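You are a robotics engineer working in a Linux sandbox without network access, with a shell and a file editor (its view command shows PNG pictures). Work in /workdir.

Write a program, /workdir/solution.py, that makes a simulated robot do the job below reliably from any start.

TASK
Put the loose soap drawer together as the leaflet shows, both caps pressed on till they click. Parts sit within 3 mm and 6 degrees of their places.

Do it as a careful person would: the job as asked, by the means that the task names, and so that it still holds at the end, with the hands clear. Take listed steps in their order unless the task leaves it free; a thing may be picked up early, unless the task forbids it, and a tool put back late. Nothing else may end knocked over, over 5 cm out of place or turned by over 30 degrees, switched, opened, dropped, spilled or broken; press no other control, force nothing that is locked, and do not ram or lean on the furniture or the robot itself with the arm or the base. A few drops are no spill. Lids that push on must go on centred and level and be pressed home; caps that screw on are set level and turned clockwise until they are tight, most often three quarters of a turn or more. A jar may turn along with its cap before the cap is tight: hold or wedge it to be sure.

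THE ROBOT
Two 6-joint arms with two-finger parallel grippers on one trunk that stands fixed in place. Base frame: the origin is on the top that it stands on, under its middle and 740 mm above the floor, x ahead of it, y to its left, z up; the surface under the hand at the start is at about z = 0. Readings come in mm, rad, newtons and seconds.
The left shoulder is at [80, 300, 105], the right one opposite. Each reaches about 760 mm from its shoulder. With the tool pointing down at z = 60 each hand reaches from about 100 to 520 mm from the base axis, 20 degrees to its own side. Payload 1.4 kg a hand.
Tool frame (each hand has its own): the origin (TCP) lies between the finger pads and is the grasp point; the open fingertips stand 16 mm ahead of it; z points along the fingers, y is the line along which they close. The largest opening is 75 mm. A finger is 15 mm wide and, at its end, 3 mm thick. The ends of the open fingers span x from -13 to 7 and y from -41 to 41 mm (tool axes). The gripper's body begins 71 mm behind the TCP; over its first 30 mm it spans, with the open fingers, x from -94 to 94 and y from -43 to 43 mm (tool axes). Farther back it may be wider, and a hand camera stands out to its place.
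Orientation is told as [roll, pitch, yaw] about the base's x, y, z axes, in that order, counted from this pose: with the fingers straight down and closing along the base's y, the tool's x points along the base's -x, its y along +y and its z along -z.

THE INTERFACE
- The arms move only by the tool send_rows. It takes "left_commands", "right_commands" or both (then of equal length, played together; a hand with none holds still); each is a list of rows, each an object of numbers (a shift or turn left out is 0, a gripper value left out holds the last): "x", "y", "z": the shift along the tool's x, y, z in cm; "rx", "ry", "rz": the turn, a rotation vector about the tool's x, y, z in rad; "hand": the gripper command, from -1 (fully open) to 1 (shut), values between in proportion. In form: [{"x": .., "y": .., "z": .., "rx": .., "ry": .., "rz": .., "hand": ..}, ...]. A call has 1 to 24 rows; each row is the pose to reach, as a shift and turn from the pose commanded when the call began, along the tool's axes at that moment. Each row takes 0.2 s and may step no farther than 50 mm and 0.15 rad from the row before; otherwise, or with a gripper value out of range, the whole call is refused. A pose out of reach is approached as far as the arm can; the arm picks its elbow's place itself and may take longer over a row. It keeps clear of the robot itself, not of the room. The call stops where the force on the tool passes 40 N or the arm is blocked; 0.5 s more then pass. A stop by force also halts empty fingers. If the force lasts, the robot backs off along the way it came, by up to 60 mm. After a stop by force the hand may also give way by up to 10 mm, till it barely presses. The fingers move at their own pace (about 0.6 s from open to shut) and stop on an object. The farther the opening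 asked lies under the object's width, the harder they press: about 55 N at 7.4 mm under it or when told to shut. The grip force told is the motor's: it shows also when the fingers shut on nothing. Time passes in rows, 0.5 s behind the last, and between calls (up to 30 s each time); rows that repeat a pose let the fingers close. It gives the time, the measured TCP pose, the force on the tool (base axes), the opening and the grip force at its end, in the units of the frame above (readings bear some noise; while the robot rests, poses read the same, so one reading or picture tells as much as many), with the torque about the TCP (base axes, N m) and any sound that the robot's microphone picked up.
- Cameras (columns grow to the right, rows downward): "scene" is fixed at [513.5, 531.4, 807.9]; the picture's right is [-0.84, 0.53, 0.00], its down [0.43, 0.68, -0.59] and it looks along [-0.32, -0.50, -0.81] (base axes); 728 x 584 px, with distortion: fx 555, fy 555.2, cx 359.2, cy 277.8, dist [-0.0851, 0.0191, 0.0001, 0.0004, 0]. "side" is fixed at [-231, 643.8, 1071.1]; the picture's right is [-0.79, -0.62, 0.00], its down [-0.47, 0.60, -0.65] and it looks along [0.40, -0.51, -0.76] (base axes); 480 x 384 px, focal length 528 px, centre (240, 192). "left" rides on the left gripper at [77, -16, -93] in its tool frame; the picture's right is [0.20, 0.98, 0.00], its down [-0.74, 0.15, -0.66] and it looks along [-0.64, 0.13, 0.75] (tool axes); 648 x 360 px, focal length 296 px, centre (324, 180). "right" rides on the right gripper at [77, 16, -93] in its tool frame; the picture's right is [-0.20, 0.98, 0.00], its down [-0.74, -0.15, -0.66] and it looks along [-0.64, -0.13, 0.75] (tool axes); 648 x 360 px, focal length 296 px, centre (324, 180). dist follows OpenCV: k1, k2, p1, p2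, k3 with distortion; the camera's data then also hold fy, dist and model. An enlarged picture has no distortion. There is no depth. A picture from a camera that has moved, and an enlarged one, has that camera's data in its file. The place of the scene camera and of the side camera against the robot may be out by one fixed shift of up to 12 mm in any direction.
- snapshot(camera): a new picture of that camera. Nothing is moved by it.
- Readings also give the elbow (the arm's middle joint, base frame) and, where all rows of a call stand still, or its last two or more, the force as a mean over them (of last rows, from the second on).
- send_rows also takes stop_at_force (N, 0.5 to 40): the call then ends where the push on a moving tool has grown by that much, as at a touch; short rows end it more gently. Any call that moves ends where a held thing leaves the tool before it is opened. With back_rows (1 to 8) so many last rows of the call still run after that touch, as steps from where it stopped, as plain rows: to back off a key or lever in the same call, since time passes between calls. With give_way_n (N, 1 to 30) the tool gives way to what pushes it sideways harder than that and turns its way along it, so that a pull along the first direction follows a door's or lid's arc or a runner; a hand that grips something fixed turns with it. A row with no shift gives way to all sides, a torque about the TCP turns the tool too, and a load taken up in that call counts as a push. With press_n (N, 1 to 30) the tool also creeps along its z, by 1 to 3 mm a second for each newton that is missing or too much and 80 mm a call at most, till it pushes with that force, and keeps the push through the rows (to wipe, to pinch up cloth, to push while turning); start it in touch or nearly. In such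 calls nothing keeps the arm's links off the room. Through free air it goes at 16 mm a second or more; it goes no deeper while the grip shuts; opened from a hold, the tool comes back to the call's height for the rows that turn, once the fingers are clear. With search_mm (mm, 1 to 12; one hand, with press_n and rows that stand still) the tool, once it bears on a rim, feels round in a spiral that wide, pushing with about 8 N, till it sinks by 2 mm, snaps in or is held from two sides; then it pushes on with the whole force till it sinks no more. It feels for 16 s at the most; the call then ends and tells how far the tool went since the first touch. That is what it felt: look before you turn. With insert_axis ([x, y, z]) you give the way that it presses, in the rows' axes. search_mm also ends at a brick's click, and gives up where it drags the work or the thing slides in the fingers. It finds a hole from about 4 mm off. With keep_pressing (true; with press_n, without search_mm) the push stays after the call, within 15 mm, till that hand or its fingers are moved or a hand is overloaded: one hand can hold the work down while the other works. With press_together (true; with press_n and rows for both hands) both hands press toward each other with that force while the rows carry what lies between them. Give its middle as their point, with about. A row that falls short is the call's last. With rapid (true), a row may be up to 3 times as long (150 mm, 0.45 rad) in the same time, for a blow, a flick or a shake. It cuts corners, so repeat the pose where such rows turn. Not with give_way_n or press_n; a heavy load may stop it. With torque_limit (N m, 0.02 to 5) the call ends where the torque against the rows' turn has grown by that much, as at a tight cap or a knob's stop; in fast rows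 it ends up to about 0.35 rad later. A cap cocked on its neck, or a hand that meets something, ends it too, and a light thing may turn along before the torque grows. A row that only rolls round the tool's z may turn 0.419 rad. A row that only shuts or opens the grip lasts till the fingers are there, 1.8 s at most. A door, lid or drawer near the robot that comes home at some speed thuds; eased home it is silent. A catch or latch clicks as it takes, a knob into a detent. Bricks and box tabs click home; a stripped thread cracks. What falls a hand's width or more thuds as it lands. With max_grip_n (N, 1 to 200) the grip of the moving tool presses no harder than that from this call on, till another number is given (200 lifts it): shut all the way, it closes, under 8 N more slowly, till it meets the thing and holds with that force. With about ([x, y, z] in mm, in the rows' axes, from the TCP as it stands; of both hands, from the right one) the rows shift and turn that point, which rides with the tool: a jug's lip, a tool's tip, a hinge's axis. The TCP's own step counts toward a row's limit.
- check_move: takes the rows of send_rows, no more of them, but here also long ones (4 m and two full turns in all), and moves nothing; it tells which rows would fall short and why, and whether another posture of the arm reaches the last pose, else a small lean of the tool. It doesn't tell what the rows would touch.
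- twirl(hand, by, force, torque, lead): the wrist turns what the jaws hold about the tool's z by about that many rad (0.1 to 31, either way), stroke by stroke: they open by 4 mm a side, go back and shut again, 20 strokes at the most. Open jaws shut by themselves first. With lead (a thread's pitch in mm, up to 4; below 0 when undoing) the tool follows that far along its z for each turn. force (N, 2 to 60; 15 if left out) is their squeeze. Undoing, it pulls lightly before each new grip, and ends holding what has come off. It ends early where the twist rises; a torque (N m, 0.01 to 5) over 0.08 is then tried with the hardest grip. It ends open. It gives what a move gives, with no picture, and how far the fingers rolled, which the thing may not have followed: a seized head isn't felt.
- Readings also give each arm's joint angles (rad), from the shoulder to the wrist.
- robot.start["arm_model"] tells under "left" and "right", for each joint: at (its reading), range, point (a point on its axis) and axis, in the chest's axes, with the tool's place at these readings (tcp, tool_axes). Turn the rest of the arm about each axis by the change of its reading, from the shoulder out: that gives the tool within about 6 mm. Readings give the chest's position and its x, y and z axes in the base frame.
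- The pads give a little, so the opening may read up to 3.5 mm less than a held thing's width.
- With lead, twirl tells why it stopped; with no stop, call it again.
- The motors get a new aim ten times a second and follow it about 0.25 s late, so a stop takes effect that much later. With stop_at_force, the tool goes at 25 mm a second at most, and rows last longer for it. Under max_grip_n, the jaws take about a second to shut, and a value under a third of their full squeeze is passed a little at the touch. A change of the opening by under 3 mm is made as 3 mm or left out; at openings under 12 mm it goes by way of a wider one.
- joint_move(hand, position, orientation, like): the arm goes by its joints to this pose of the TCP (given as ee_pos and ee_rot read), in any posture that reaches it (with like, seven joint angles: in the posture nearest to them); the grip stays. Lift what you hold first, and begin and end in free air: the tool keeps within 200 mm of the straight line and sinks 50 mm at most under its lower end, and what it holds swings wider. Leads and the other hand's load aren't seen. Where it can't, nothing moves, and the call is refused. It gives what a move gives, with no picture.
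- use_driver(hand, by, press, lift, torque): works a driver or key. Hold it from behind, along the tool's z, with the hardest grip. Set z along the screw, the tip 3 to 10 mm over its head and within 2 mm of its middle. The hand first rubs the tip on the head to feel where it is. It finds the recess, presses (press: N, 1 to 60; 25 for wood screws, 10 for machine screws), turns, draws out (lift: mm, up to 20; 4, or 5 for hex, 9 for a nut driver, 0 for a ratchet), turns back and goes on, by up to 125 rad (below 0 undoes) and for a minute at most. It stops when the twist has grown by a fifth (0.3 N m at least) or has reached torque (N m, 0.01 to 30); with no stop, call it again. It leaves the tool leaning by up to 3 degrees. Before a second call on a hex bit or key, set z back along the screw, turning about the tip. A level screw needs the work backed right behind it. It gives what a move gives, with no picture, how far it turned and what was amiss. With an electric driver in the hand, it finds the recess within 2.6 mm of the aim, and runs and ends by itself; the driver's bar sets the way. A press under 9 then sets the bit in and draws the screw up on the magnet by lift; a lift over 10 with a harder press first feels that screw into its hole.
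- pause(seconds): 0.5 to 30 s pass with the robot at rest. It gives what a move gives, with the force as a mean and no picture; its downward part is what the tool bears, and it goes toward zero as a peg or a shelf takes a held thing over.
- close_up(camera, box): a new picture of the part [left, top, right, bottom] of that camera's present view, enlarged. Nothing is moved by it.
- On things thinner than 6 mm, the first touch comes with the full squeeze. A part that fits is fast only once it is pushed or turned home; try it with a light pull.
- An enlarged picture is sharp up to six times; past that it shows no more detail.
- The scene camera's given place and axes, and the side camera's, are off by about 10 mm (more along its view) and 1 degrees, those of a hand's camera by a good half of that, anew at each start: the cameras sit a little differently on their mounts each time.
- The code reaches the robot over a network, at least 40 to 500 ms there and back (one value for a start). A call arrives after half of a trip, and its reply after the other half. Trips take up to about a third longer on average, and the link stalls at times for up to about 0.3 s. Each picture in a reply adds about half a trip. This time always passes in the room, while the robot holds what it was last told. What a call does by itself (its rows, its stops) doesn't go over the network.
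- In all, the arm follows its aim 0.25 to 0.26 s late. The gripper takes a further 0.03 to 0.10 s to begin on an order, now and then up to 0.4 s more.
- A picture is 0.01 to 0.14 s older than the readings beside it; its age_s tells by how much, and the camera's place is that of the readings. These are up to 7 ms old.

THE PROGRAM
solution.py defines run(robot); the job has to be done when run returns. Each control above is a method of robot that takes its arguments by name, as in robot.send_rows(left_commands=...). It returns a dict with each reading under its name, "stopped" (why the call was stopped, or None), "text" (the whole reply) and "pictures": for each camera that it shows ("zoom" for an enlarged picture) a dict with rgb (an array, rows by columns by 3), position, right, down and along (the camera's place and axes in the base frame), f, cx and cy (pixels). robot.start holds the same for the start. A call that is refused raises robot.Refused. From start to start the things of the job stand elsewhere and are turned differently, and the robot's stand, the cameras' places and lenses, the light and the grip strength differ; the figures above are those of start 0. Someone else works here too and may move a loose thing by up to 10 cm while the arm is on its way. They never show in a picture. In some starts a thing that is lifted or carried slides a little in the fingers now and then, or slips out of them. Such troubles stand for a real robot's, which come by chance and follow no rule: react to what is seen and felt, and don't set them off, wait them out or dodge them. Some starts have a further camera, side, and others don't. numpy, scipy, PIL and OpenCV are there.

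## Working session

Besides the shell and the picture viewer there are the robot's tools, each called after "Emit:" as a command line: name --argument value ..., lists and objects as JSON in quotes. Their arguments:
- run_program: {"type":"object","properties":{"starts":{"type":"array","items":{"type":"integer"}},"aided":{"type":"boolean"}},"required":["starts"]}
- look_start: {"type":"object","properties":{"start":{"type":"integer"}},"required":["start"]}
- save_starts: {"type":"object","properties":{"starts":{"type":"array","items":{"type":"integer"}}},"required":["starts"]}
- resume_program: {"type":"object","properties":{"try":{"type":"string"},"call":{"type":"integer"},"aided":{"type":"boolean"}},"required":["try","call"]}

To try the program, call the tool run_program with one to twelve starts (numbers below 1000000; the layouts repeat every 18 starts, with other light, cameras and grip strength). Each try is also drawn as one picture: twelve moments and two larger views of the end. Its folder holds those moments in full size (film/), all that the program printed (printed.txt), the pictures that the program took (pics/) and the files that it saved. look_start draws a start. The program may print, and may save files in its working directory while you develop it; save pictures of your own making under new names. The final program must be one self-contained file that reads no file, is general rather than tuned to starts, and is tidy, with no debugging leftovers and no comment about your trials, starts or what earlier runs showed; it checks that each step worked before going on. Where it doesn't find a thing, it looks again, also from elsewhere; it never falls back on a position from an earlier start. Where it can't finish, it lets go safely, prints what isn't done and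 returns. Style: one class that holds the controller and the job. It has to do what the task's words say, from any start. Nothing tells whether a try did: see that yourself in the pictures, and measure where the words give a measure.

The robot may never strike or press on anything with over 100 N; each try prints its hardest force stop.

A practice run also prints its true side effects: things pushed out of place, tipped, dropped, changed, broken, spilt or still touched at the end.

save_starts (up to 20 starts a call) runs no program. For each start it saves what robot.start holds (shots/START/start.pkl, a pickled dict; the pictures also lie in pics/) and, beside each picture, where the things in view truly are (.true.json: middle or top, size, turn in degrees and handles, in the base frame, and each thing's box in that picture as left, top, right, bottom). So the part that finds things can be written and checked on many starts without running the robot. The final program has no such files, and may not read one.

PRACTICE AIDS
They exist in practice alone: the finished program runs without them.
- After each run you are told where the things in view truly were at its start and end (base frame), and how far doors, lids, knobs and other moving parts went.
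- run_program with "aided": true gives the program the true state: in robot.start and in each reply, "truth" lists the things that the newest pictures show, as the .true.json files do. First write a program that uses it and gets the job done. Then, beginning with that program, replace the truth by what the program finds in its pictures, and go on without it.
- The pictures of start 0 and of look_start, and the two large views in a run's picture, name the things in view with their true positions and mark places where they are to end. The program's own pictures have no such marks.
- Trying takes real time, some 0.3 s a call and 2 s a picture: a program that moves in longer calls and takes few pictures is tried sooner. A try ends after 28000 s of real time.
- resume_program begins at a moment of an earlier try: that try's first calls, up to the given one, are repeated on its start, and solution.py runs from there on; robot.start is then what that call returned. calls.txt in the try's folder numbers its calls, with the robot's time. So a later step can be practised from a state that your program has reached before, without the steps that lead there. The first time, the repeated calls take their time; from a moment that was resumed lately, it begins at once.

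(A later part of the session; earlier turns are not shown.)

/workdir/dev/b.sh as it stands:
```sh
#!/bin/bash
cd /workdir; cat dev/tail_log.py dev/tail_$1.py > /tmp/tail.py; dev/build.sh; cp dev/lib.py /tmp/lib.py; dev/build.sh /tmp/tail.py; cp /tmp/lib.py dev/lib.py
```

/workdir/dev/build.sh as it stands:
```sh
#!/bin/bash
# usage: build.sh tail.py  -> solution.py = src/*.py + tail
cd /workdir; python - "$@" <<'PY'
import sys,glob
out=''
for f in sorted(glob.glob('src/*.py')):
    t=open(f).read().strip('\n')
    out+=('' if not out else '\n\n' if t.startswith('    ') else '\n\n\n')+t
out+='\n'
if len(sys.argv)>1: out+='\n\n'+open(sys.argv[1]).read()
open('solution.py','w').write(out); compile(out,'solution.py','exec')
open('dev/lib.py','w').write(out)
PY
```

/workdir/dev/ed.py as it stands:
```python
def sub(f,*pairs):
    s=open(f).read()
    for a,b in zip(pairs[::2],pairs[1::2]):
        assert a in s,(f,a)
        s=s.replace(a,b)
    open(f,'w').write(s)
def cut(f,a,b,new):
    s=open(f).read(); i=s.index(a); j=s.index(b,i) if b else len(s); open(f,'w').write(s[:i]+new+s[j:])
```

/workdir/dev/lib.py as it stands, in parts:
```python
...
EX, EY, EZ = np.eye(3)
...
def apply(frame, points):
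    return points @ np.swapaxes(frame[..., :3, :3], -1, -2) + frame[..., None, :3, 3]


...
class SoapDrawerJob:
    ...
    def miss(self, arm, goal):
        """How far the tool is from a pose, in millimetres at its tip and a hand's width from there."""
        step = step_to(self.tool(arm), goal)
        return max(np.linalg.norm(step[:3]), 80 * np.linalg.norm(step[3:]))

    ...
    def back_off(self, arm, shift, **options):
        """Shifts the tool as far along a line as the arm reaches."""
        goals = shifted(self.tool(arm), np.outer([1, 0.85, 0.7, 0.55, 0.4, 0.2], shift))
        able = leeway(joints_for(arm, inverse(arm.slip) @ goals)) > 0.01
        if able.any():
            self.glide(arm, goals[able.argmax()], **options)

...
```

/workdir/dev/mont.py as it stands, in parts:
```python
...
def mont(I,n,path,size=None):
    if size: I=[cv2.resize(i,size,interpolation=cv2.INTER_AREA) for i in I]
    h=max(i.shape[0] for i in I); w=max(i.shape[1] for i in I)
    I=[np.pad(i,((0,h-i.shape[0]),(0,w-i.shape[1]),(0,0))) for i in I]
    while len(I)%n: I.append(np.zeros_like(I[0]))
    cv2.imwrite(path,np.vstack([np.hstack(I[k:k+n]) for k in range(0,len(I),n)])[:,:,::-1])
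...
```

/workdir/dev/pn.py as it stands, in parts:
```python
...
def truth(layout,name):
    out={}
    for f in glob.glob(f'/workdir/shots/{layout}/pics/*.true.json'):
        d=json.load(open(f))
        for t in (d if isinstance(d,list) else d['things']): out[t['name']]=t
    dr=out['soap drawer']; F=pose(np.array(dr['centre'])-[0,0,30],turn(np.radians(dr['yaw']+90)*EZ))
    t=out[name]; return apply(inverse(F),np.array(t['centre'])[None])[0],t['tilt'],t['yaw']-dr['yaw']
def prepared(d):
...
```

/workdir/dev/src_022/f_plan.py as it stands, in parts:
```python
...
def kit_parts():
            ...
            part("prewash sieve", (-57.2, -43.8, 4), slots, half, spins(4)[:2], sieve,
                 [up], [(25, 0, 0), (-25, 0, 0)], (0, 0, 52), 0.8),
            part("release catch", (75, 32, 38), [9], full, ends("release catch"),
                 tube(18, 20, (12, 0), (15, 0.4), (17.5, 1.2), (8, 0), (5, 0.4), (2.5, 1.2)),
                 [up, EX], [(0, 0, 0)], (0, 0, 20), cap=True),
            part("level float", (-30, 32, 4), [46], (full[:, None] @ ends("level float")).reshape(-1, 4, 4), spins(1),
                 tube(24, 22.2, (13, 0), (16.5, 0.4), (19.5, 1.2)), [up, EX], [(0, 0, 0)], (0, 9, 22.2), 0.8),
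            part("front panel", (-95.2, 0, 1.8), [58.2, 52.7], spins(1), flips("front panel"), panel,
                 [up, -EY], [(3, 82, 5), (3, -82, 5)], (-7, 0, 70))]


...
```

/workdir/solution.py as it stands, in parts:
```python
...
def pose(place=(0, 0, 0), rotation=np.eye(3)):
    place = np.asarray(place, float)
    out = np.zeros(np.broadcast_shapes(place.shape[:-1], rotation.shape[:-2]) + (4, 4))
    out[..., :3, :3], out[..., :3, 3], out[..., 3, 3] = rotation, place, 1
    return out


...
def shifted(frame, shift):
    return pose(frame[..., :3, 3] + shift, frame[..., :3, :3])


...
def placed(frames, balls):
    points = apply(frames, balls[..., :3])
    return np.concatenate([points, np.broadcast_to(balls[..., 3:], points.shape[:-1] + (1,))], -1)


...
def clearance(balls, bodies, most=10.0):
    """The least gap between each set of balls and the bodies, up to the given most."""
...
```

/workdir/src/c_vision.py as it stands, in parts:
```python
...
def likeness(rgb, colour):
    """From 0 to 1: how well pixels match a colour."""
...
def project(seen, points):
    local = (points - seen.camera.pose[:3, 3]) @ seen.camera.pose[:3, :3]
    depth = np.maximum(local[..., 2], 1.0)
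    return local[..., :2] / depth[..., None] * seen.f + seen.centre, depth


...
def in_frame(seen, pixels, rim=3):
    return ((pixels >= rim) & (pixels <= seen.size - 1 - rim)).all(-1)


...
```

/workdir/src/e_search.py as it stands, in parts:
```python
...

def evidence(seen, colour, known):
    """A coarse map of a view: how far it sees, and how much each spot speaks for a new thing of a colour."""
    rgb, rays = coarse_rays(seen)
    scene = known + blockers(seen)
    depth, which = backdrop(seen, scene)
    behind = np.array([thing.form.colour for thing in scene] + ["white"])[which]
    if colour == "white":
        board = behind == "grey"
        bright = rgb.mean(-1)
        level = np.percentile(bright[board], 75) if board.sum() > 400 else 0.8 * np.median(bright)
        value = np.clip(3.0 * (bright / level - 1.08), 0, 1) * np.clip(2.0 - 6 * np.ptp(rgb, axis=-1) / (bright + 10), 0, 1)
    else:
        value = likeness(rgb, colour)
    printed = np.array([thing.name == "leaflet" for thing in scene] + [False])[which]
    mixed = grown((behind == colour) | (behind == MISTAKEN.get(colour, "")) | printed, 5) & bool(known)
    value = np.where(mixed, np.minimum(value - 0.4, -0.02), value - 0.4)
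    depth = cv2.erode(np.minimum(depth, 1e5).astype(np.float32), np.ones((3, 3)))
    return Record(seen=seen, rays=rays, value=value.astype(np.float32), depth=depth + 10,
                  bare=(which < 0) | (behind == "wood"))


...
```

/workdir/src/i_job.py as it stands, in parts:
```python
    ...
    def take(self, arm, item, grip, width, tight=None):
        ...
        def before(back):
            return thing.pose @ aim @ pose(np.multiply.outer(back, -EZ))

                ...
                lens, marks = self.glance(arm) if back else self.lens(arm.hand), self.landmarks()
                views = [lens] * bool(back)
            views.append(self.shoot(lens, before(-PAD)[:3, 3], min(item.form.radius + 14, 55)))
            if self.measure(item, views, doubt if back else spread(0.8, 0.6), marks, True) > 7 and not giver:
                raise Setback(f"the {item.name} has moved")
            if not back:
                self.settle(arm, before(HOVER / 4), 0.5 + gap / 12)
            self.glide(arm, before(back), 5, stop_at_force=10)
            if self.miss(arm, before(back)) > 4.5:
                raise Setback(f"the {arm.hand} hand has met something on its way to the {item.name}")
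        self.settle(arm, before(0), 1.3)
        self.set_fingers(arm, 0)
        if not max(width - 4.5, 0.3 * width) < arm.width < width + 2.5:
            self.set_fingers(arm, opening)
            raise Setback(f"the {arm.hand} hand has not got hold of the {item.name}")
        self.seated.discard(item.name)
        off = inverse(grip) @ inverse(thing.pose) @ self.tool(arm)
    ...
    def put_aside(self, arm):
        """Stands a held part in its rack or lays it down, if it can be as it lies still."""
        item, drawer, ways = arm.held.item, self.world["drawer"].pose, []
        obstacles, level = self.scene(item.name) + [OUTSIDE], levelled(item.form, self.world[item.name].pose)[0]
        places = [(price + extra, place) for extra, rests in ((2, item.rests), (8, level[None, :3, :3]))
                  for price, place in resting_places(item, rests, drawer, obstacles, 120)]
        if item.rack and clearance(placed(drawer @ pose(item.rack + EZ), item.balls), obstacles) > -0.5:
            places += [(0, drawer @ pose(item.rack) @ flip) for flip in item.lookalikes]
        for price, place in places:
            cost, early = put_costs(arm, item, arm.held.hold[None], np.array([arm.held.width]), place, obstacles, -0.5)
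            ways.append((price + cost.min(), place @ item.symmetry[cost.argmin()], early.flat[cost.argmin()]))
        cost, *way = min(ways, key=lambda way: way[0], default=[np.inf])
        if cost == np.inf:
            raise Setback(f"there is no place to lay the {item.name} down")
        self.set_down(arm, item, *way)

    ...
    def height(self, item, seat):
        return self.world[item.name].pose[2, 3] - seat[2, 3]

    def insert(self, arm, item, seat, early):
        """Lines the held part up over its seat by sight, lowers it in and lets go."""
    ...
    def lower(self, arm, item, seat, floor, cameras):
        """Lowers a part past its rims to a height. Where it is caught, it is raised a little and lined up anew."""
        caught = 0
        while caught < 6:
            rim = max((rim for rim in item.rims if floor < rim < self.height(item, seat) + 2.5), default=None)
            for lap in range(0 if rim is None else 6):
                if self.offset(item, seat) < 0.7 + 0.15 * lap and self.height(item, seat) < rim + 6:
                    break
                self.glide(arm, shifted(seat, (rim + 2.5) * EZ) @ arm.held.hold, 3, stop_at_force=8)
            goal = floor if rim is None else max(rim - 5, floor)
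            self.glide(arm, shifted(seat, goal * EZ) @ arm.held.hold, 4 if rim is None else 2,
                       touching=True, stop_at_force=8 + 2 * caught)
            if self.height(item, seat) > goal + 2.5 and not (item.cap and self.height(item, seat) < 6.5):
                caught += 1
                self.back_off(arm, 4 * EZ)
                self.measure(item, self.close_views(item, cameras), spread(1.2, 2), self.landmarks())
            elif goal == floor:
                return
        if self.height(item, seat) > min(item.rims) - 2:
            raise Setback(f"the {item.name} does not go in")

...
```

```bash
cd /workdir && python3 - <<'EOF'
import sys; sys.path.insert(0,'dev')
from ed import *
sub('src/i_job.py','''            if self.miss(arm, before(back)) > 4.5:''','''            if self.miss(arm, before(back)) > (8 if back else 4.5):''',
'''                caught += 1
                self.back_off(arm, 4 * EZ)''','''                caught += 1
                if caught > 2 and self.height(item, seat) < min(item.rims) - 8:
                    return
                self.back_off(arm, 4 * EZ)''')
sub('src/e_search.py','''    if colour == "white":
        board = behind == "grey"
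        bright = rgb.mean(-1)
        level = np.percentile(bright[board], 75) if board.sum() > 400 else 0.8 * np.median(bright)
        value = np.clip(3.0 * (bright / level - 1.08), 0, 1) * np.clip(2.0 - 6 * np.ptp(rgb, axis=-1) / (bright + 10), 0, 1)
    else:
        value = likeness(rgb, colour)
''','''    value = whiteness(rgb, behind == "grey") if colour == "white" else likeness(rgb, colour)
''','''def evidence(seen''','''def whiteness(rgb, board):
    """From 0 to 1: how much pixels look like white plastic, which is brighter than the board, or in shade warmer."""
    bright, warmth = rgb.mean(-1), (rgb[..., 0] - rgb[..., 2]) / (rgb.max(-1) + 12)
    shown = board.sum() > 400
    level = np.percentile(bright[board], 75) if shown else 0.8 * np.median(bright)
    warmth = warmth - (np.median(warmth[board]) if shown else 0)
    lit = np.clip(3.0 * (bright / level - 1.08), 0, 1) * np.clip(2.0 - 6 * np.ptp(rgb, axis=-1) / (bright + 10), 0, 1)
    shaded = np.clip(np.min([25 * warmth - 0.7, 5 - 20 * warmth, 4 * bright / level - 1.6], axis=0), 0, 1)
    return np.maximum(lit, cv2.morphologyEx(shaded, cv2.MORPH_OPEN, np.ones((3, 3))))


def evidence(seen''')
sub('src/f_plan.py','(-7, 0, 70))]','(-7, 0, 70), rack=(97, -220, 0))]')
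EOF
dev/build.sh; cd dev; cat > pe.py <<'EOF'
from pn import *
I=[]
for d in sys.argv[1:]:
    views,world=prepared(d); known=list(world.values())
    c,_,_=truth(int(d.split('start')[1])%18,'drawer front panel'); c=apply(world['drawer'].pose,c[None])
    vs=[v for v in views if in_frame(v,project(v,c)[0],30)[0] and project(v,c)[1][0]>30]
    for v in vs[1:4]:
        ch=evidence(v,'white',known); a=cv2.resize(np.clip(v.rgb,0,255).astype(np.uint8),(324,180)); b=cv2.resize((np.clip(ch.value+0.4,0,1)*255).astype(np.uint8),(324,180))
        I+=[a,np.dstack([b]*3)]
mont(I,'/tmp/e.jpg',6)
EOF
python3 pe.py ../runs/022_start195 ../runs/022_start197 ../runs/020_start182 ../runs/023_start189 ../runs/020_start186
```

```text
(no output)
```

View /tmp/e.jpg

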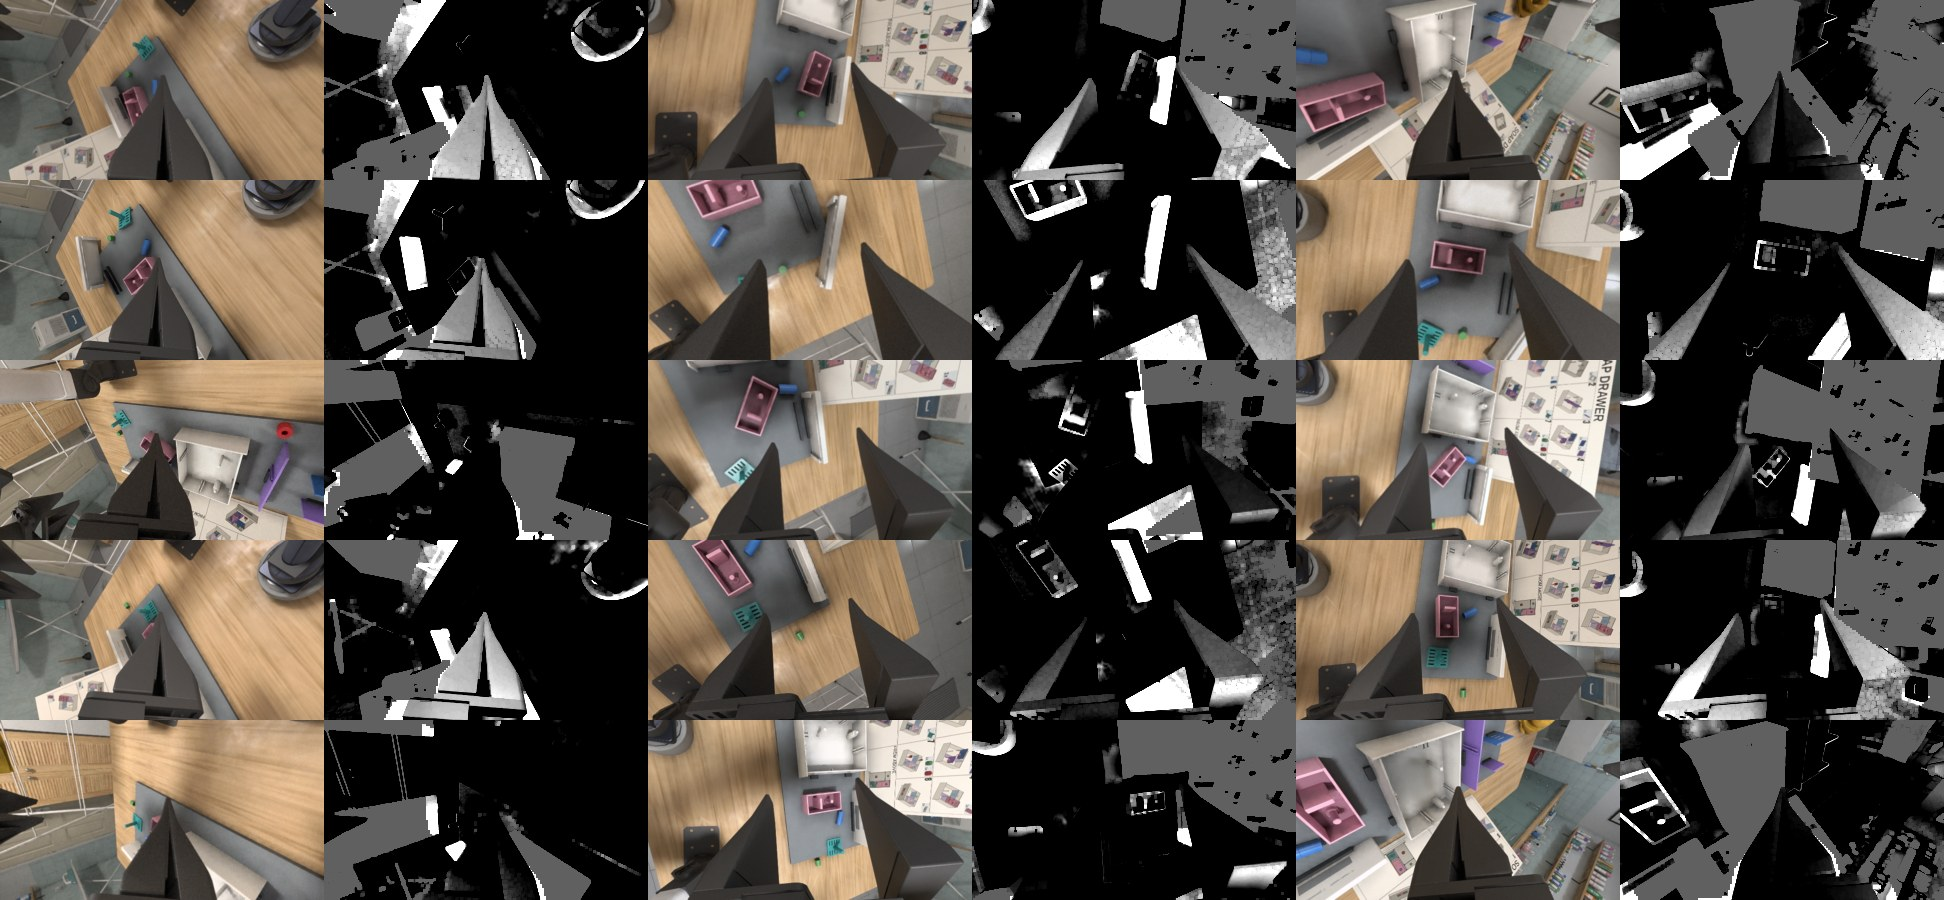

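```bash
cd /workdir && python3 - <<'EOF'
import sys; sys.path.insert(0,'dev')
from ed import *
sub('src/e_search.py','''cv2.morphologyEx(shaded, cv2''','''cv2.morphologyEx(shaded - likeness(rgb, "pink"), cv2''')
EOF
dev/build.sh; cd dev; (python3 pn.py 3 ../runs/020_* ../runs/023_* > /tmp/a.txt 2>&1 &) ; python3 pn.py 3 ../runs/022_* ; cat /tmp/a.txt
```

```text
022_start187 L 7 tilt  0 |    2mm t  0 0.97/331 l24 |    2mm t  0 0.97/331 l24 |    2mm t  0 0.97/333 l24 2s
022_start189 L 9 tilt  0 |    0mm t  0 0.91/363 l27 |    1mm t  0 0.90/362 l24 |    0mm t  0 0.91/363 l27 3s
022_start190 L10 tilt  0 |    1mm t  0 0.92/436 l29 |    1mm t  0 0.92/436 l31 |    1mm t  0 0.92/436 l31 3s
022_start191 L11 tilt  0 |    2mm t  0 0.97/346 l24 |    2mm t  0 0.97/346 l24 |    2mm t  0 0.97/346 l23 3s
022_start192 L12 tilt  0 |    3mm t  1 0.85/344 l34 |    4mm t  1 0.86/344 l35 |    4mm t  1 0.86/343 l33 3s
022_start193 L13 tilt  0 |    1mm t  0 0.96/340 l25 |    1mm t  0 0.96/340 l25 |    1mm t  0 0.96/340 l25 4s
022_start194 L14 tilt  0 |    1mm t  0 0.95/363 l44 |    1mm t  0 0.95/363 l44 |    1mm t  0 0.95/363 l43 2s
022_start195 L15 tilt  0 |    0mm t  0 0.91/420 l24 |    1mm t  0 0.91/419 l25 |    1mm t  0 0.91/419 l25 4s
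022_start196 L16 tilt  0 |    2mm t  0 0.94/376 l23 |    2mm t  0 0.94/375 l18 |    2mm t  0 0.94/375 l17 2s
022_start197 L17 tilt  0 |    1mm t  1 0.87/559 l74 |    1mm t  1 0.87/559 l72 |    1mm t  1 0.87/559 l73 3s
022_start198 L 0 tilt  0 |    2mm t  1 0.95/277 l15 |    2mm t  1 0.95/277 l17 |    2mm t  1 0.95/277 l16 3s
022_start201 L 3 tilt  0 |    1mm t  0 0.77/385 l40 |   37mm t  6 0.68/318 l12 |    1mm t  1 0.76/385 l34 3s
020_start180 L 0 tilt  0 |    1mm t  0 0.95/403 l29 |    1mm t  1 0.94/403 l28 |    1mm t  1 0.95/403 l27 3s
020_start181 L 1 tilt  8 |    2mm t  8 0.88/411 l49 |    2mm t  8 0.88/411 l49 |    2mm t  8 0.88/411 l49 2s
020_start182 L 2 tilt  0 |    1mm t  1 0.90/521 l58 |    1mm t  1 0.90/521 l57 |    1mm t  1 0.90/521 l58 3s
020_start183 L 3 tilt  0 |    1mm t  1 0.85/271 l17 |    1mm t  1 0.85/271 l17 |    1mm t  1 0.85/273 l16 3s
020_start184 L 4 tilt  0 |    2mm t  1 0.81/412 l28 |    2mm t  1 0.81/412 l25 |    2mm t  1 0.81/412 l21 3s
020_start185 L 5 tilt  0 |    1mm t  0 0.91/373 l27 |    1mm t  0 0.91/373 l27 |    1mm t  0 0.91/373 l27 4s
020_start186 L 6 tilt  0 |    2mm t  1 0.94/169 l8 |    2mm t  1 0.94/169 l8 |    2mm t  1 0.94/169 l8 2s
020_start188 L 8 tilt  0 |    2mm t  1 0.94/375 l19 |    2mm t  1 0.94/376 l20 |    2mm t  1 0.94/376 l17 4s
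023_start189 L 9 tilt  0 |    0mm t  0 0.90/358 l26 |    1mm t  0 0.90/358 l18 |    0mm t  0 0.90/358 l26 3s
023_start198 L 0 tilt  0 |    2mm t  1 0.94/281 l9 |    2mm t  1 0.94/281 l9 |    2mm t  1 0.94/281 l7 2s
```

```bash
cd /workdir && python3 - <<'EOF'
import sys; sys.path.insert(0,'dev')
from ed import *
sub('src/i_job.py','''        if item.rack and clearance(placed(drawer @ pose(item.rack + EZ), item.balls), obstacles) > -0.5:
            places += [(0, drawer @ pose(item.rack) @ flip) for flip in item.lookalikes]
''','''        if item.rack:
            places += [(0, place) for place in drawer @ pose(item.rack) @ item.lookalikes
                       if clearance(placed(shifted(place, EZ), item.balls), obstacles) > -0.5]
''')
EOF
dev/b.sh a; python3 -c "import ast;ast.parse(open('solution.py').read())"
```

```text
(no output)
```

Emit:
run_program --starts '[223,226,227,228,229,230]'

```text
start 223: the program ran to its end; ended at 1213 s after 656 calls; force stops 0; side effects: none; picture: runs/024_start223/film.png
truly, at the start (base frame, mm): long divider middle [368.0, 75.0, 24.0], turned -103.0 degrees; short divider middle [449.0, 179.0, 40.0], turned -103.0 degrees; liquid gate middle [371.0, 198.0, 40.0], turned -103.0 degrees; softener cup middle [226.0, -193.0, 39.0], turned -177.0 degrees; prewash sieve middle [231.0, -349.0, 38.0], turned 99.0 degrees; level float middle [222.0, 216.0, 11.0], turned 64.0 degrees; drawer front panel middle [383.0, -288.0, 47.0], turned -103.0 degrees; siphon cap middle [288.0, -238.0, 21.0], turned 170.0 degrees; release catch middle [412.0, -365.0, 9.0], turned -108.0 degrees; small yellow t-shirt middle [382.0, 439.0, 30.0], its own corners (two of the hem, then the upper outer ends)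 [[326.0, 435.0, 1.0], [352.0, 493.0, 1.0], [386.0, 536.0, 1.0], [421.0, 411.0, 1.0]], the middle of its top edge [382.0, 491.0, 33.0], 21% lying open; soap drawer middle [343.0, -53.0, 42.0], turned -103.0 degrees; soap drawer leaflet middle [590.0, -89.0, 133.0], turned -104.0 degrees; soap drawer parts board middle [333.0, -50.0, 12.0], turned -103.0 degrees
truly, at the end (base frame, mm): long divider middle [339.0, -65.0, 44.0], turned -103.0 degrees; short divider middle [311.0, -90.0, 44.0], turned -103.0 degrees; liquid gate middle [398.0, -34.0, 44.0], turned -103.0 degrees; softener cup middle [370.0, -105.0, 43.0], turned -104.0 degrees; prewash sieve middle [277.0, -83.0, 42.0], turned 77.0 degrees; level float middle [320.0, -15.0, 27.0], turned 131.0 degrees; drawer front panel middle [246.0, -31.0, 49.0], turned -103.0 degrees; siphon cap middle [394.0, -111.0, 49.0], turned 31.0 degrees; release catch middle [422.0, -39.0, 60.0], turned 155.0 degrees; small yellow t-shirt middle [382.0, 439.0, 30.0], its own corners (two of the hem, then the upper outer ends) [[326.0, 435.0, 1.0], [352.0, 493.0, 1.0], [386.0, 536.0, 1.0], [421.0, 411.0, 1.0]], the middle of its top edge [382.0, 491.0, 33.0], 21% lying open; soap drawer middle [342.0, -53.0, 42.0], turned -103.0 degrees; soap drawer parts board middle [333.0, -50.0, 12.0], turned -103.0 degrees; soap drawer leaflet middle [590.0, -89.0, 133.0], turned -104.0 degrees
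300 the short divider has slipped from the left hand
804 the release catch does not go in
1044 the right hand has not got hold of the front panel
1099 the front panel has slipped from the right hand
1213 The soap drawer is put together.
seated 9 cpu 154

start 226: the program ran to its end; ended at 1274 s after 814 calls; force stops 0; side effects: none; picture: runs/024_start226/film.png
truly, at the start (base frame, mm): long divider middle [352.0, 152.0, 40.0], turned -91.0 degrees; short divider middle [413.0, 256.0, 40.0], turned -91.0 degrees; liquid gate middle [333.0, 257.0, 40.0], turned -91.0 degrees; softener cup middle [354.0, -166.0, 39.0], turned -14.0 degrees; prewash sieve middle [285.0, -267.0, 38.0], turned -91.0 degrees; level float middle [201.0, 294.0, 11.0], turned 120.0 degrees; drawer front panel middle [449.0, -215.0, 47.0], turned -91.0 degrees; siphon cap middle [262.0, -208.0, 22.0], turned -20.0 degrees; release catch middle [499.0, -275.0, 9.0], turned 91.0 degrees; small yellow t-shirt middle [293.0, 495.0, 30.0], its own corners (two of the hem, then the upper outer ends) [[238.0, 479.0, 1.0], [252.0, 542.0, 1.0], [276.0, 591.0, 1.0], [337.0, 476.0, 1.0]], the middle of its top edge [282.0, 546.0, 33.0], 21% lying open; soap drawer middle [359.0, 7.0, 42.0], turned -91.0 degrees; soap drawer parts board middle [349.0, 7.0, 12.0], turned -91.0 degrees; peg carousel parts board middle [284.0, 293.0, -177.0], turned -91.0 degrees; soap drawer leaflet middle [622.0, -8.0, 133.0], turned -90.0 degrees; shower head parts board middle [579.0, 288.0, -198.0], turned -91.0 degrees
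truly, at the end (base frame, mm): long divider middle [360.0, -5.0, 44.0], turned -91.0 degrees; short divider middle [338.0, -35.0, 44.0], turned -91.0 degrees; liquid gate middle [410.0, 37.0, 44.0], turned -91.0 degrees; softener cup middle [398.0, -40.0, 43.0], turned -91.0 degrees; prewash sieve middle [303.0, -36.0, 42.0], turned -91.0 degrees; level float middle [331.0, 39.0, 27.0], turned 97.0 degrees; drawer front panel middle [262.0, 8.0, 49.0], turned -91.0 degrees; siphon cap middle [423.0, -40.0, 49.0], turned -29.0 degrees; release catch middle [436.0, 38.0, 60.0], turned 156.0 degrees; small yellow t-shirt middle [293.0, 495.0, 30.0], its own corners (two of the hem, then the upper outer ends) [[238.0, 479.0, 1.0], [252.0, 542.0, 1.0], [276.0, 591.0, 1.0], [337.0, 476.0, 1.0]], the middle of its top edge [282.0, 546.0, 33.0], 21% lying open; hand towel middle [96.0, -578.0, 433.0], its own corners [[-25.0, -579.0, 305.0], [213.0, -590.0, 307.0], [212.0, -567.0, 315.0], [-22.0, -568.0, 316.0]], 6% lying open; soap drawer middle [360.0, 7.0, 42.0], turned -91.0 degrees; soap drawer parts board middle [350.0, 7.0, 12.0], turned -91.0 degrees
626 the release catch does not go in
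680 the release catch does not go in
739 the release catch does not go in
862 the release catch does not go in
912 the release catch does not go in
957 the release catch does not go in
1274 The soap drawer is put together.
seated 9 cpu 166

start 227: the program ran to its end; ended at 967 s after 623 calls; force stops 0; side effects: none; picture: runs/024_start227/film.png
truly, at the start (base frame, mm): long divider middle [376.0, 220.0, 40.0], turned -99.0 degrees; short divider middle [451.0, 314.0, 40.0], turned -99.0 degrees; liquid gate middle [372.0, 326.0, 40.0], turned -99.0 degrees; softener cup middle [301.0, -73.0, 39.0], turned -99.0 degrees; prewash sieve middle [276.0, -162.0, 38.0], turned -40.0 degrees; level float middle [237.0, 307.0, 11.0], turned -25.0 degrees; drawer front panel middle [424.0, -157.0, 47.0], turned -99.0 degrees; siphon cap middle [378.0, -105.0, 22.0], turned -19.0 degrees; release catch middle [366.0, -283.0, 9.0], turned 170.0 degrees; soap drawer middle [364.0, 75.0, 42.0], turned -99.0 degrees; soap drawer parts board middle [354.0, 76.0, 12.0], turned -99.0 degrees; small yellow t-shirt middle [363.0, 567.0, 30.0], its own corners (two of the hem, then the upper outer ends) [[307.0, 559.0, 1.0], [329.0, 619.0, 1.0], [359.0, 665.0, 1.0], [404.0, 543.0, 1.0]], the middle of its top edge [359.0, 620.0, 33.0], 21% lying open; soap drawer leaflet middle [604.0, 10.0, 133.0], turned -97.0 degrees
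truly, at the end (base frame, mm): long divider middle [363.0, 63.0, 44.0], turned -99.0 degrees; short divider middle [336.0, 35.0, 44.0], turned 81.0 degrees; liquid gate middle [419.0, 98.0, 44.0], turned 81.0 degrees; softener cup middle [395.0, 28.0, 43.0], turned -100.0 degrees; prewash sieve middle [300.0, 40.0, 42.0], turned -98.0 degrees; level float middle [339.0, 111.0, 27.0], turned -8.0 degrees; drawer front panel middle [267.0, 90.0, 49.0], turned -99.0 degrees; siphon cap middle [419.0, 23.0, 49.0], turned 82.0 degrees; release catch middle [443.0, 95.0, 60.0], turned 82.0 degrees; soap drawer middle [364.0, 75.0, 42.0], turned -99.0 degrees; hand towel middle [25.0, -469.0, 433.0], its own corners [[-95.0, -454.0, 305.0], [140.0, -498.0, 307.0], [141.0, -474.0, 315.0], [-90.0, -444.0, 316.0]], 6% lying open; soap drawer parts board middle [354.0, 76.0, 12.0], turned -99.0 degrees; small yellow t-shirt middle [363.0, 567.0, 30.0], its own corners (two of the hem, then the upper outer ends) [[307.0, 559.0, 1.0], [329.0, 619.0, 1.0], [359.0, 665.0, 1.0], [404.0, 543.0, 1.0]], the middle of its top edge [359.0, 620.0, 33.0], 21% lying open
609 the release catch does not go in
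654 the release catch does not go in
695 the release catch does not go in
967 The soap drawer is put together.
seated 9 cpu 117

start 228: the program ran to its end; ended at 926 s after 471 calls; force stops 0; side effects: none; picture: runs/024_start228/film.png
truly, at the start (base frame, mm): long divider middle [502.0, 295.0, 18.0], turned -110.0 degrees; short divider middle [458.0, 339.0, 40.0], turned -96.0 degrees; liquid gate middle [378.0, 348.0, 40.0], turned -96.0 degrees; softener cup middle [273.0, -49.0, 39.0], turned 93.0 degrees; prewash sieve middle [260.0, -237.0, 34.0], turned 87.0 degrees; level float middle [228.0, 319.0, 11.0], turned -100.0 degrees; drawer front panel middle [469.0, -149.0, 47.0], turned -97.0 degrees; siphon cap middle [408.0, -66.0, 21.0], turned -119.0 degrees; release catch middle [352.0, -247.0, 9.0], turned 172.0 degrees; soap drawer middle [380.0, 96.0, 42.0], turned -96.0 degrees; soap drawer parts board middle [370.0, 97.0, 12.0], turned -96.0 degrees; small yellow t-shirt middle [361.0, 589.0, 30.0], its own corners (two of the hem, then the upper outer ends) [[305.0, 578.0, 1.0], [324.0, 639.0, 1.0], [353.0, 686.0, 1.0], [403.0, 566.0, 1.0]], the middle of its top edge [354.0, 641.0, 33.0], 21% lying open; soap drawer leaflet middle [637.0, 65.0, 133.0], turned -96.0 degrees
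truly, at the end (base frame, mm): long divider middle [380.0, 85.0, 44.0], turned -97.0 degrees; short divider middle [354.0, 56.0, 44.0], turned 83.0 degrees; liquid gate middle [434.0, 121.0, 44.0], turned 84.0 degrees; softener cup middle [414.0, 49.0, 43.0], turned -97.0 degrees; prewash sieve middle [320.0, 59.0, 42.0], turned -96.0 degrees; level float middle [355.0, 132.0, 27.0], turned -135.0 degrees; drawer front panel middle [283.0, 108.0, 49.0], turned -97.0 degrees; siphon cap middle [439.0, 45.0, 49.0], turned -67.0 degrees; release catch middle [459.0, 120.0, 60.0], turned -33.0 degrees; hand towel middle [62.0, -460.0, 433.0], its own corners [[-59.0, -450.0, 305.0], [178.0, -484.0, 307.0], [178.0, -461.0, 315.0], [-54.0, -439.0, 316.0]], 6% lying open; soap drawer middle [381.0, 96.0, 42.0], turned -97.0 degrees; soap drawer parts board middle [370.0, 97.0, 12.0], turned -96.0 degrees; small yellow t-shirt middle [361.0, 589.0, 30.0], its own corners (two of the hem, then the upper outer ends) [[305.0, 578.0, 1.0], [324.0, 639.0, 1.0], [353.0, 686.0, 1.0], [403.0, 566.0, 1.0]], the middle of its top edge [354.0, 641.0, 33.0], 21% lying open
926 The soap drawer is put together.
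seated 9 cpu 103

start 229: the program ran to its end; ended at 865 s after 475 calls; force stops 0; side effects: none; picture: runs/024_start229/film.png
truly, at the start (base frame, mm): long divider middle [355.0, 214.0, 40.0], turned -174.0 degrees; short divider middle [383.0, 268.0, 40.0], turned -87.0 degrees; liquid gate middle [303.0, 265.0, 40.0], turned -87.0 degrees; softener cup middle [259.0, -145.0, 39.0], turned 158.0 degrees; prewash sieve middle [266.0, -266.0, 38.0], turned 137.0 degrees; level float middle [137.0, 284.0, 11.0], turned -68.0 degrees; drawer front panel middle [448.0, -199.0, 47.0], turned -87.0 degrees; siphon cap middle [407.0, -102.0, 21.0], turned -61.0 degrees; release catch middle [449.0, -350.0, 10.0], turned 125.0 degrees; soap drawer leaflet middle [592.0, 108.0, 133.0], turned -89.0 degrees; small yellow t-shirt middle [247.0, 499.0, 30.0], its own corners (two of the hem, then the upper outer ends) [[194.0, 481.0, 1.0], [203.0, 544.0, 1.0], [225.0, 594.0, 1.0], [292.0, 484.0, 1.0]], the middle of its top edge [233.0, 550.0, 33.0], 21% lying open; soap drawer middle [344.0, 16.0, 42.0], turned -87.0 degrees; soap drawer parts board middle [334.0, 16.0, 12.0], turned -87.0 degrees
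truly, at the end (base frame, mm): long divider middle [345.0, 5.0, 44.0], turned -87.0 degrees; short divider middle [324.0, -27.0, 44.0], turned -88.0 degrees; liquid gate middle [393.0, 50.0, 44.0], turned -87.0 degrees; softener cup middle [384.0, -27.0, 43.0], turned -88.0 degrees; prewash sieve middle [289.0, -30.0, 42.0], turned 92.0 degrees; level float middle [313.0, 47.0, 27.0], turned 120.0 degrees; drawer front panel middle [246.0, 12.0, 49.0], turned -87.0 degrees; siphon cap middle [409.0, -26.0, 49.0], turned 119.0 degrees; release catch middle [418.0, 52.0, 60.0], turned 53.0 degrees; small yellow t-shirt middle [247.0, 499.0, 30.0], its own corners (two of the hem, then the upper outer ends) [[194.0, 481.0, 1.0], [203.0, 544.0, 1.0], [225.0, 594.0, 1.0], [292.0, 484.0, 1.0]], the middle of its top edge [233.0, 550.0, 33.0], 21% lying open; hand towel middle [118.0, -583.0, 433.0], its own corners [[-3.0, -592.0, 305.0], [236.0, -589.0, 307.0], [232.0, -566.0, 315.0], [-1.0, -581.0, 316.0]], 6% lying open; soap drawer middle [344.0, 16.0, 42.0], turned -87.0 degrees; soap drawer parts board middle [334.0, 16.0, 12.0], turned -87.0 degrees; soap drawer leaflet middle [592.0, 108.0, 133.0], turned -89.0 degrees
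865 The soap drawer is put together.
seated 9 cpu 122

start 230: the program ran to its end; ended at 1037 s after 477 calls; force stops 0; side effects: none; picture: runs/024_start230/film.png
truly, at the start (base frame, mm): long divider middle [403.0, 131.0, 33.0], turned 91.0 degrees; short divider middle [417.0, 285.0, 40.0], turned -88.0 degrees; liquid gate middle [337.0, 282.0, 40.0], turned -88.0 degrees; softener cup middle [290.0, -135.0, 39.0], turned -33.0 degrees; prewash sieve middle [298.0, -264.0, 38.0], turned -97.0 degrees; level float middle [183.0, 215.0, 11.0], turned 33.0 degrees; drawer front panel middle [508.0, -234.0, 47.0], turned -88.0 degrees; siphon cap middle [472.0, -80.0, 21.0], turned -173.0 degrees; release catch middle [372.0, -238.0, 22.0], turned -67.0 degrees; small yellow t-shirt middle [285.0, 518.0, 30.0], its own corners (two of the hem, then the upper outer ends) [[231.0, 499.0, 1.0], [241.0, 562.0, 1.0], [263.0, 612.0, 1.0], [330.0, 501.0, 1.0]], the middle of its top edge [271.0, 568.0, 33.0], 21% lying open; soap drawer middle [376.0, 33.0, 42.0], turned -88.0 degrees; soap drawer parts board middle [366.0, 33.0, 12.0], turned -88.0 degrees; soap drawer leaflet middle [626.0, 42.0, 133.0], turned -88.0 degrees
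truly, at the end (base frame, mm): long divider middle [377.0, 21.0, 44.0], turned -88.0 degrees; short divider middle [356.0, -11.0, 44.0], turned -88.0 degrees; liquid gate middle [425.0, 66.0, 44.0], turned -88.0 degrees; softener cup middle [416.0, -10.0, 43.0], turned -88.0 degrees; prewash sieve middle [321.0, -12.0, 42.0], turned -88.0 degrees; level float middle [346.0, 64.0, 27.0], turned 148.0 degrees; drawer front panel middle [278.0, 30.0, 49.0], turned -88.0 degrees; siphon cap middle [441.0, -9.0, 49.0], turned -72.0 degrees; release catch middle [450.0, 68.0, 60.0], turned 1.0 degrees; small yellow t-shirt middle [285.0, 518.0, 30.0], its own corners (two of the hem, then the upper outer ends) [[231.0, 499.0, 1.0], [241.0, 562.0, 1.0], [263.0, 612.0, 1.0], [330.0, 501.0, 1.0]], the middle of its top edge [271.0, 568.0, 33.0], 21% lying open; hand towel middle [142.0, -563.0, 433.0], its own corners [[22.0, -571.0, 305.0], [260.0, -570.0, 307.0], [257.0, -547.0, 315.0], [24.0, -560.0, 316.0]], 6% lying open; soap drawer middle [377.0, 33.0, 42.0], turned -88.0 degrees; soap drawer parts board middle [366.0, 33.0, 12.0], turned -88.0 degrees
137 the long divider cannot be reached
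1037 The soap drawer is put together.
seated 9 cpu 150
```

```bash
cd /workdir && cp -r src dev/src_024 && awk '/inspected release/{f=1} f{print; n++} n>75{exit}' runs/024_start227/log.txt | cut -c1-210 | sed "s/'stop_at_force'/saf/; s/'touching': True/T/"
```

```text
 500.4#296  inspected release catch [  55.6 -363.5   -3.7][-67.5 -66.4 -71.5] 0.66 6.0
 500.4#296  way release catch right hand_over 5.4 
 500.4#296  take right release catch [10.  0.  6.] [-0.98  0.    0.17] 18 
 507.1#298   glance r 1.02/60 [ 0.2  0.1 -0. ]
 507.1#299   m44 ri ri  0.85/148 moved 1.3 [  55.3 -364.2   -4.5][-68.2 -66.5 -71.6] [0.87, 0.87]
 510.0#300   glide r [-0.9 -0.3 -0.4] [0.  0.3 0.2] F [ 0.1 -1.2  0.1]  {saf: 10} 
 510.0#301   m45 ri  0.86/93 moved 0.1 [  55.2 -364.3   -4.6][-68.  -66.3 -71.7] [0.86]
 511.6#302   glide r [-1. -0. -1.] [ 0.3 -0.1 -0.3] F [ 0.  -0.6  0.3]   
 513.1#303   glide r [ 0.2  0.7 -1.9] [ 0.  -0.4 -0.2] F [-1.1 -1.5  4.6]  {saf: 10} stopped in row 5 (right hand): the force on the tool changed by as muc
 514.5#304   glide r [ 0.2  0.5 -1.8] [-0.1 -0.1 -0.1] F [ 0.6 -3.   7. ]   
 515.9#305   glide r [ 0.4 -0.  -1. ] [-0.1 -0.  -0.1] F [-2.3 -5.7 12. ]   
 517.3#306  got 16.7
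 519.4#307  glide r [ 0.1 -0.7  3.2] [0.  0.1 0. ] F [ 0.3 -0.4 -0.8] [  53.9 -363.6   10.2][-68.2 -66.1 -71.6] {'pace': 5, saf: 25} 
 519.4#307  way release catch right hand_over 4.9 
 519.4#307  hand_over
 531.7#310   take left release catch [ 0.  2. 25.] [-0.   -0.17 -0.98] 18 
 538.9#314    m46 fr le  0.94/143 moved 2.8 [-110.6 -116.1  130. ][  9.3 -38.1 -59.7] [0.89, 0.86]
 541.6#315    glide l [-1.3 -0.7 -1.4] [-0.1  0.1  0.1] F [-0.5 -0.3  0.3]  {saf: 10} 
 541.6#316    m47 le  0.98/70 moved 0.4 [-110.8 -116.2  130.3][  9.  -38.6 -59.8] [0.89]
 543.1#317    glide l [ 0.2 -0.1 -0.1] [0.  0.1 0. ] F [ 0.5 -0.8  2. ]   
 544.9#318    glide l [ 0.1 -0.1 -0.7] [-0.1  0.2 -0. ] F [-0.1  0.2  1.1]  {saf: 10} 
 546.3#319   got 16.5
 546.3#319   let_go
 550.1#321    glide r [-0.6 -0.4 -0.8] [-0.4  0.5 -0.6] F [ 0.9 -0.4 -0.8]   
 555.3#322  way release catch left insert 0.6 0.0
 555.3#322  insert
 562.5#325   glance l 0.85/448 [-1.3 -0.8  0.2]
 569.7#328   glance r 0.84/661 [ 0.8 -0.6  0.1]
 569.7#331   m48 le ri si  0.94/145 moved 1.1 [73.6 30.8 89.7][-0.4 -1.9 89.9] [0.91, 0.88, 0.89]
 573.3#332   glide l [-0.3 -0.7  3.1] [-0.2  0.2 -0.1] F [ 1.1 -0.7 -0.6] [75.3 32.8 50.9][ 0.  -0.3 90.1] {saf: 10} 
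 573.3#335   m49 le ri si  0.88/121 moved 1.1 [75.4 33.1 49.9][-0.4 -0.7 90.1] [0.86, 0.84, 0.92]
 573.3#335   lower
 575.5#336    glide l [ 0.2 -0.6 -1.5] [ 0.   0.1 -0. ] F [-2.3  1.2 -0.4] [74.8 32.6 51. ][-0.1 -0.1 90. ] {saf: 8} 
 577.3#337    glide l [ 1.  -0.3 -4.7] [0.  0.3 0.1] F [-0.3  0.6  1.9] [74.1 32.1 46.8][-0.2 -0.3 89.9] {T, saf: 8} stopped in row 6 (left hand): the force on the tool changed by as 
 578.7#338    glide l [1.4 0.1 1.4] [-0.1 -0.2  0.1] F [-1.1  0.3 -0.4] [72.7 31.8 49.4][ 0.  -0.2 89.8]  
 578.7#341    m50 le ri sc  0.89/113 moved 1.2 [73.2 32.5 50.1][-0.8 -0.8 89.8] [0.86, 0.85, 0.9]
 581.0#342    glide l [-0.1 -0.5 -1.4] [-0.1  0.2  0. ] F [-2.5  0.6  0.2] [75.1 32.5 50.9][-0.1 -0.2 90. ] {saf: 8} 
 582.8#343    glide l [ 0.6 -0.9 -5.3] [-0.1  0.4  0. ] F [-0.6 -0.4  2.3] [74.4 32.9 47.3][-0.2 -0.4 90. ] {T, saf: 10} stopped in row 6 (left hand): the force on the tool changed by
 584.2#344    glide l [-0.3 -0.7  0.7] [-0.  -0.2 -0.1] F [-1.7 -0.3  0.3] [74.5 33.7 50.7][-0.  -0.3 90.1]  
 584.2#347    m51 le ri si  0.89/122 moved 1.3 [74.2 32.5 51. ][ 0.2 -0.4 90.1] [0.86, 0.85, 0.9]
 586.4#348    glide l [-1.   1.  -0.6] [-0.   0.2 -0.1] F [-2.6  1.4 -0.4] [76.2 31.2 50.1][-0.1 -0.2 90.1] {saf: 8} 
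 587.8#349    glide l [0.  0.2 0.6] [ 0.  -0.1 -0. ] F [-1.4  1.2 -0.5] [75.  31.8 48.9][ 0.   0.1 90. ] {saf: 8} 
 589.7#350    glide l [ 0.1  0.1 -5. ] [ 0.2  0.3 -0. ] F [0.6 0.8 7.2] [75.  31.8 47. ][-0.3 -0.2 90. ] {T, saf: 12} 
 591.1#351    glide l [-0.1  0.1 -0.3] [ 0.  -0.   0.1] F [-2.4  1.3 -0.4] [75.1 31.7 51.3][-0.3 -0.2 89.9]  
 591.1#354    m52 le ri sc  0.90/118 moved 0.2 [75.2 31.8 51.4][-0.6 -0.4 89.9] [0.87, 0.85, 0.9]
 594.1#355    glide l [ 0.9 -0.7 -4.5] [0.4 0.3 0. ] F [ 1.2 -0.5 10. ] [74.1 32.4 46.5][-0.6  0.  90. ] {T, saf: 14} 
 595.5#356    glide l [ 1.6 -0.   1.6] [-0.1 -0.1  0. ] F [-1.7  0.7 -0.4] [72.5 32.2 48.9][-0.4  0.1 89.9]  
 595.5#359    m53 le ri sc  0.86/117 moved 0.6 [72.7 32.6 48.7][-0.8 -0.1 89.9] [0.85, 0.84, 0.9]
 597.6#360    glide l [ 1.1  0.3 -0.5] [-0.1 -0.2  0. ] F [-2.7  1.1  0.2] [73.9 31.5 50. ][ 0.2  0.1 90. ] {saf: 8} 
 599.0#361    glide l [ 0.3 -0.4  1. ] [ 0.  -0.1  0. ] F [0.9 0.5 0.5] [74.6 32.3 48.5][ 0.1  0.2 90. ] {saf: 8} 
 601.0#362    glide l [ 0.9  0.2 -5. ] [ 0.2  0.4 -0. ] F [ 1.5 -0.4 10.6] [74.3 31.6 47. ][-0.4 -0.2 90. ] {T, saf: 16} 
 602.4#363    glide l [ 1.  -1.   1.8] [-0.  -0.3 -0.1] F [-0.6  1.1 -0.2] [73.  32.4 49.1][-0.2  0.1 90.1]  
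 602.4#366    m54 le ri sc  0.85/118 moved 0.7 [73.1 32.8 48.7][ 0.1  0.5 90.1] [0.86, 0.84, 0.9]
 604.7#367    glide l [ 1.2 -0.2 -0.7] [-0.  -0.1 -0. ] F [-1.6  0.9 -0.3] [73.7 32.  50.2][ 0.1  0.1 90. ] {saf: 8} 
 606.1#368    glide l [-0.9 -0.3  1.4] [ 0.   0.  -0.1] F [-0.7  1.1 -0.5] [75.9 32.5 48.1][-0.  -0.  90.1] {saf: 8} 
 608.0#369    glide l [-0.5  0.5 -4.6] [ 0.2  0.3 -0.1] F [1.8 0.1 8.2] [75.7 31.5 46.6][-0.4 -0.2 90.1] {T, saf: 18} 
 609.4#370    glide l [-0.9  0.3 -0.3] [ 0.1 -0.   0.1] F [-1.7  0.1 -0.4] [76.6 31.3 50.9][-0.4 -0.1 90. ]  
 609.4#373    m55 le ri sc  0.91/115 moved 1.0 [76.9 32.  51.5][-0.4  0.1 90. ] [0.86, 0.85, 0.9]
 609.4#373 SETBACK the release catch does not go in
 609.4#373 get_clear
 612.3#374  glide l [-0.4 -0.9  0.5] [-0.1 -0.1  0. ] F [-2.1  0.9  0.6] [77.1 33.  69. ][-0.2  0.1 90. ] {'pace': 5, saf: 25} 
 612.3#374  way release catch left insert 2.4 0.0
 612.3#374  insert
 614.3#376   glance l 0.85/459 [-0.3  0.8  0. ]
 617.9#378   glance r 0.86/627 [-0.7  1.3  0.3]
 617.9#381   m56 le ri si  0.92/140 moved 0.7 [74.  32.1 88.5][ 0.8  0.5 90. ] [0.91, 0.91, 0.91]
 621.5#382   glide l [-0.8  0.4  2.1] [-0.2 -0.3 -0. ] F [ 2.4 -0.9  0.4] [75.7 31.8 51.9][ 0.3  0.1 90. ] {saf: 10} 
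 621.5#385   m57 le ri si  0.90/139 moved 0.8 [75.6 31.5 51.3][-0.1 -0.4 90. ] [0.86, 0.87, 0.82]
 621.5#385   lower
 623.7#386    glide l [-0.5 -0.1  1.2] [ 0.  -0.  -0.1] F [ 1.7 -1.  -0.5] [75.5 32.1 48.3][ 0.   0.  90.1] {saf: 8} 
 625.6#387    glide l [-0.3 -0.1 -5. ] [ 0.3  0.7 -0.1] F [0.2 0.7 3.2] [75.6 32.1 47.1][-0.7 -0.4 90.1] {T, saf: 8} stopped in row 6 (left hand): the force on the tool changed by as 
 627.0#388    glide l [-0.3 -0.1 -0.3] [-0.1  0.  -0. ] F [-0.9 -1.  -1.1] [75.8 32.2 51.4][-0.6 -0.5 90.1]  
 627.0#391    m58 le ri si  0.92/135 moved 1.3 [75.5 31.4 52.3][-0.7 -0.7 90.1] [0.87, 0.88, 0.82]
 629.4#392    glide l [ 0.2 -0.5 -0.1] [-0.   0.1 -0.1] F [-0.8  0.9 -0.1] [74.7 32.5 49.6][-0.  -0.1 90.1] {saf: 8} 
 630.8#393    glide l [ 0.   0.3 -6.2] [0.  0.1 0.3] F [-2.2  1.3  0.5] [75.1 31.7 48.2][-0.1 -0.1 89.7] {T, saf: 10} stopped in row 4 (left hand): the force on the tool changed by as
 632.2#394    glide l [-0.5  0.8  1.2] [-0.  -0.   0.1] F [-2.7  1.   1.1] [75.7 31.  51. ][-0.1 -0.1 89.7]  
```

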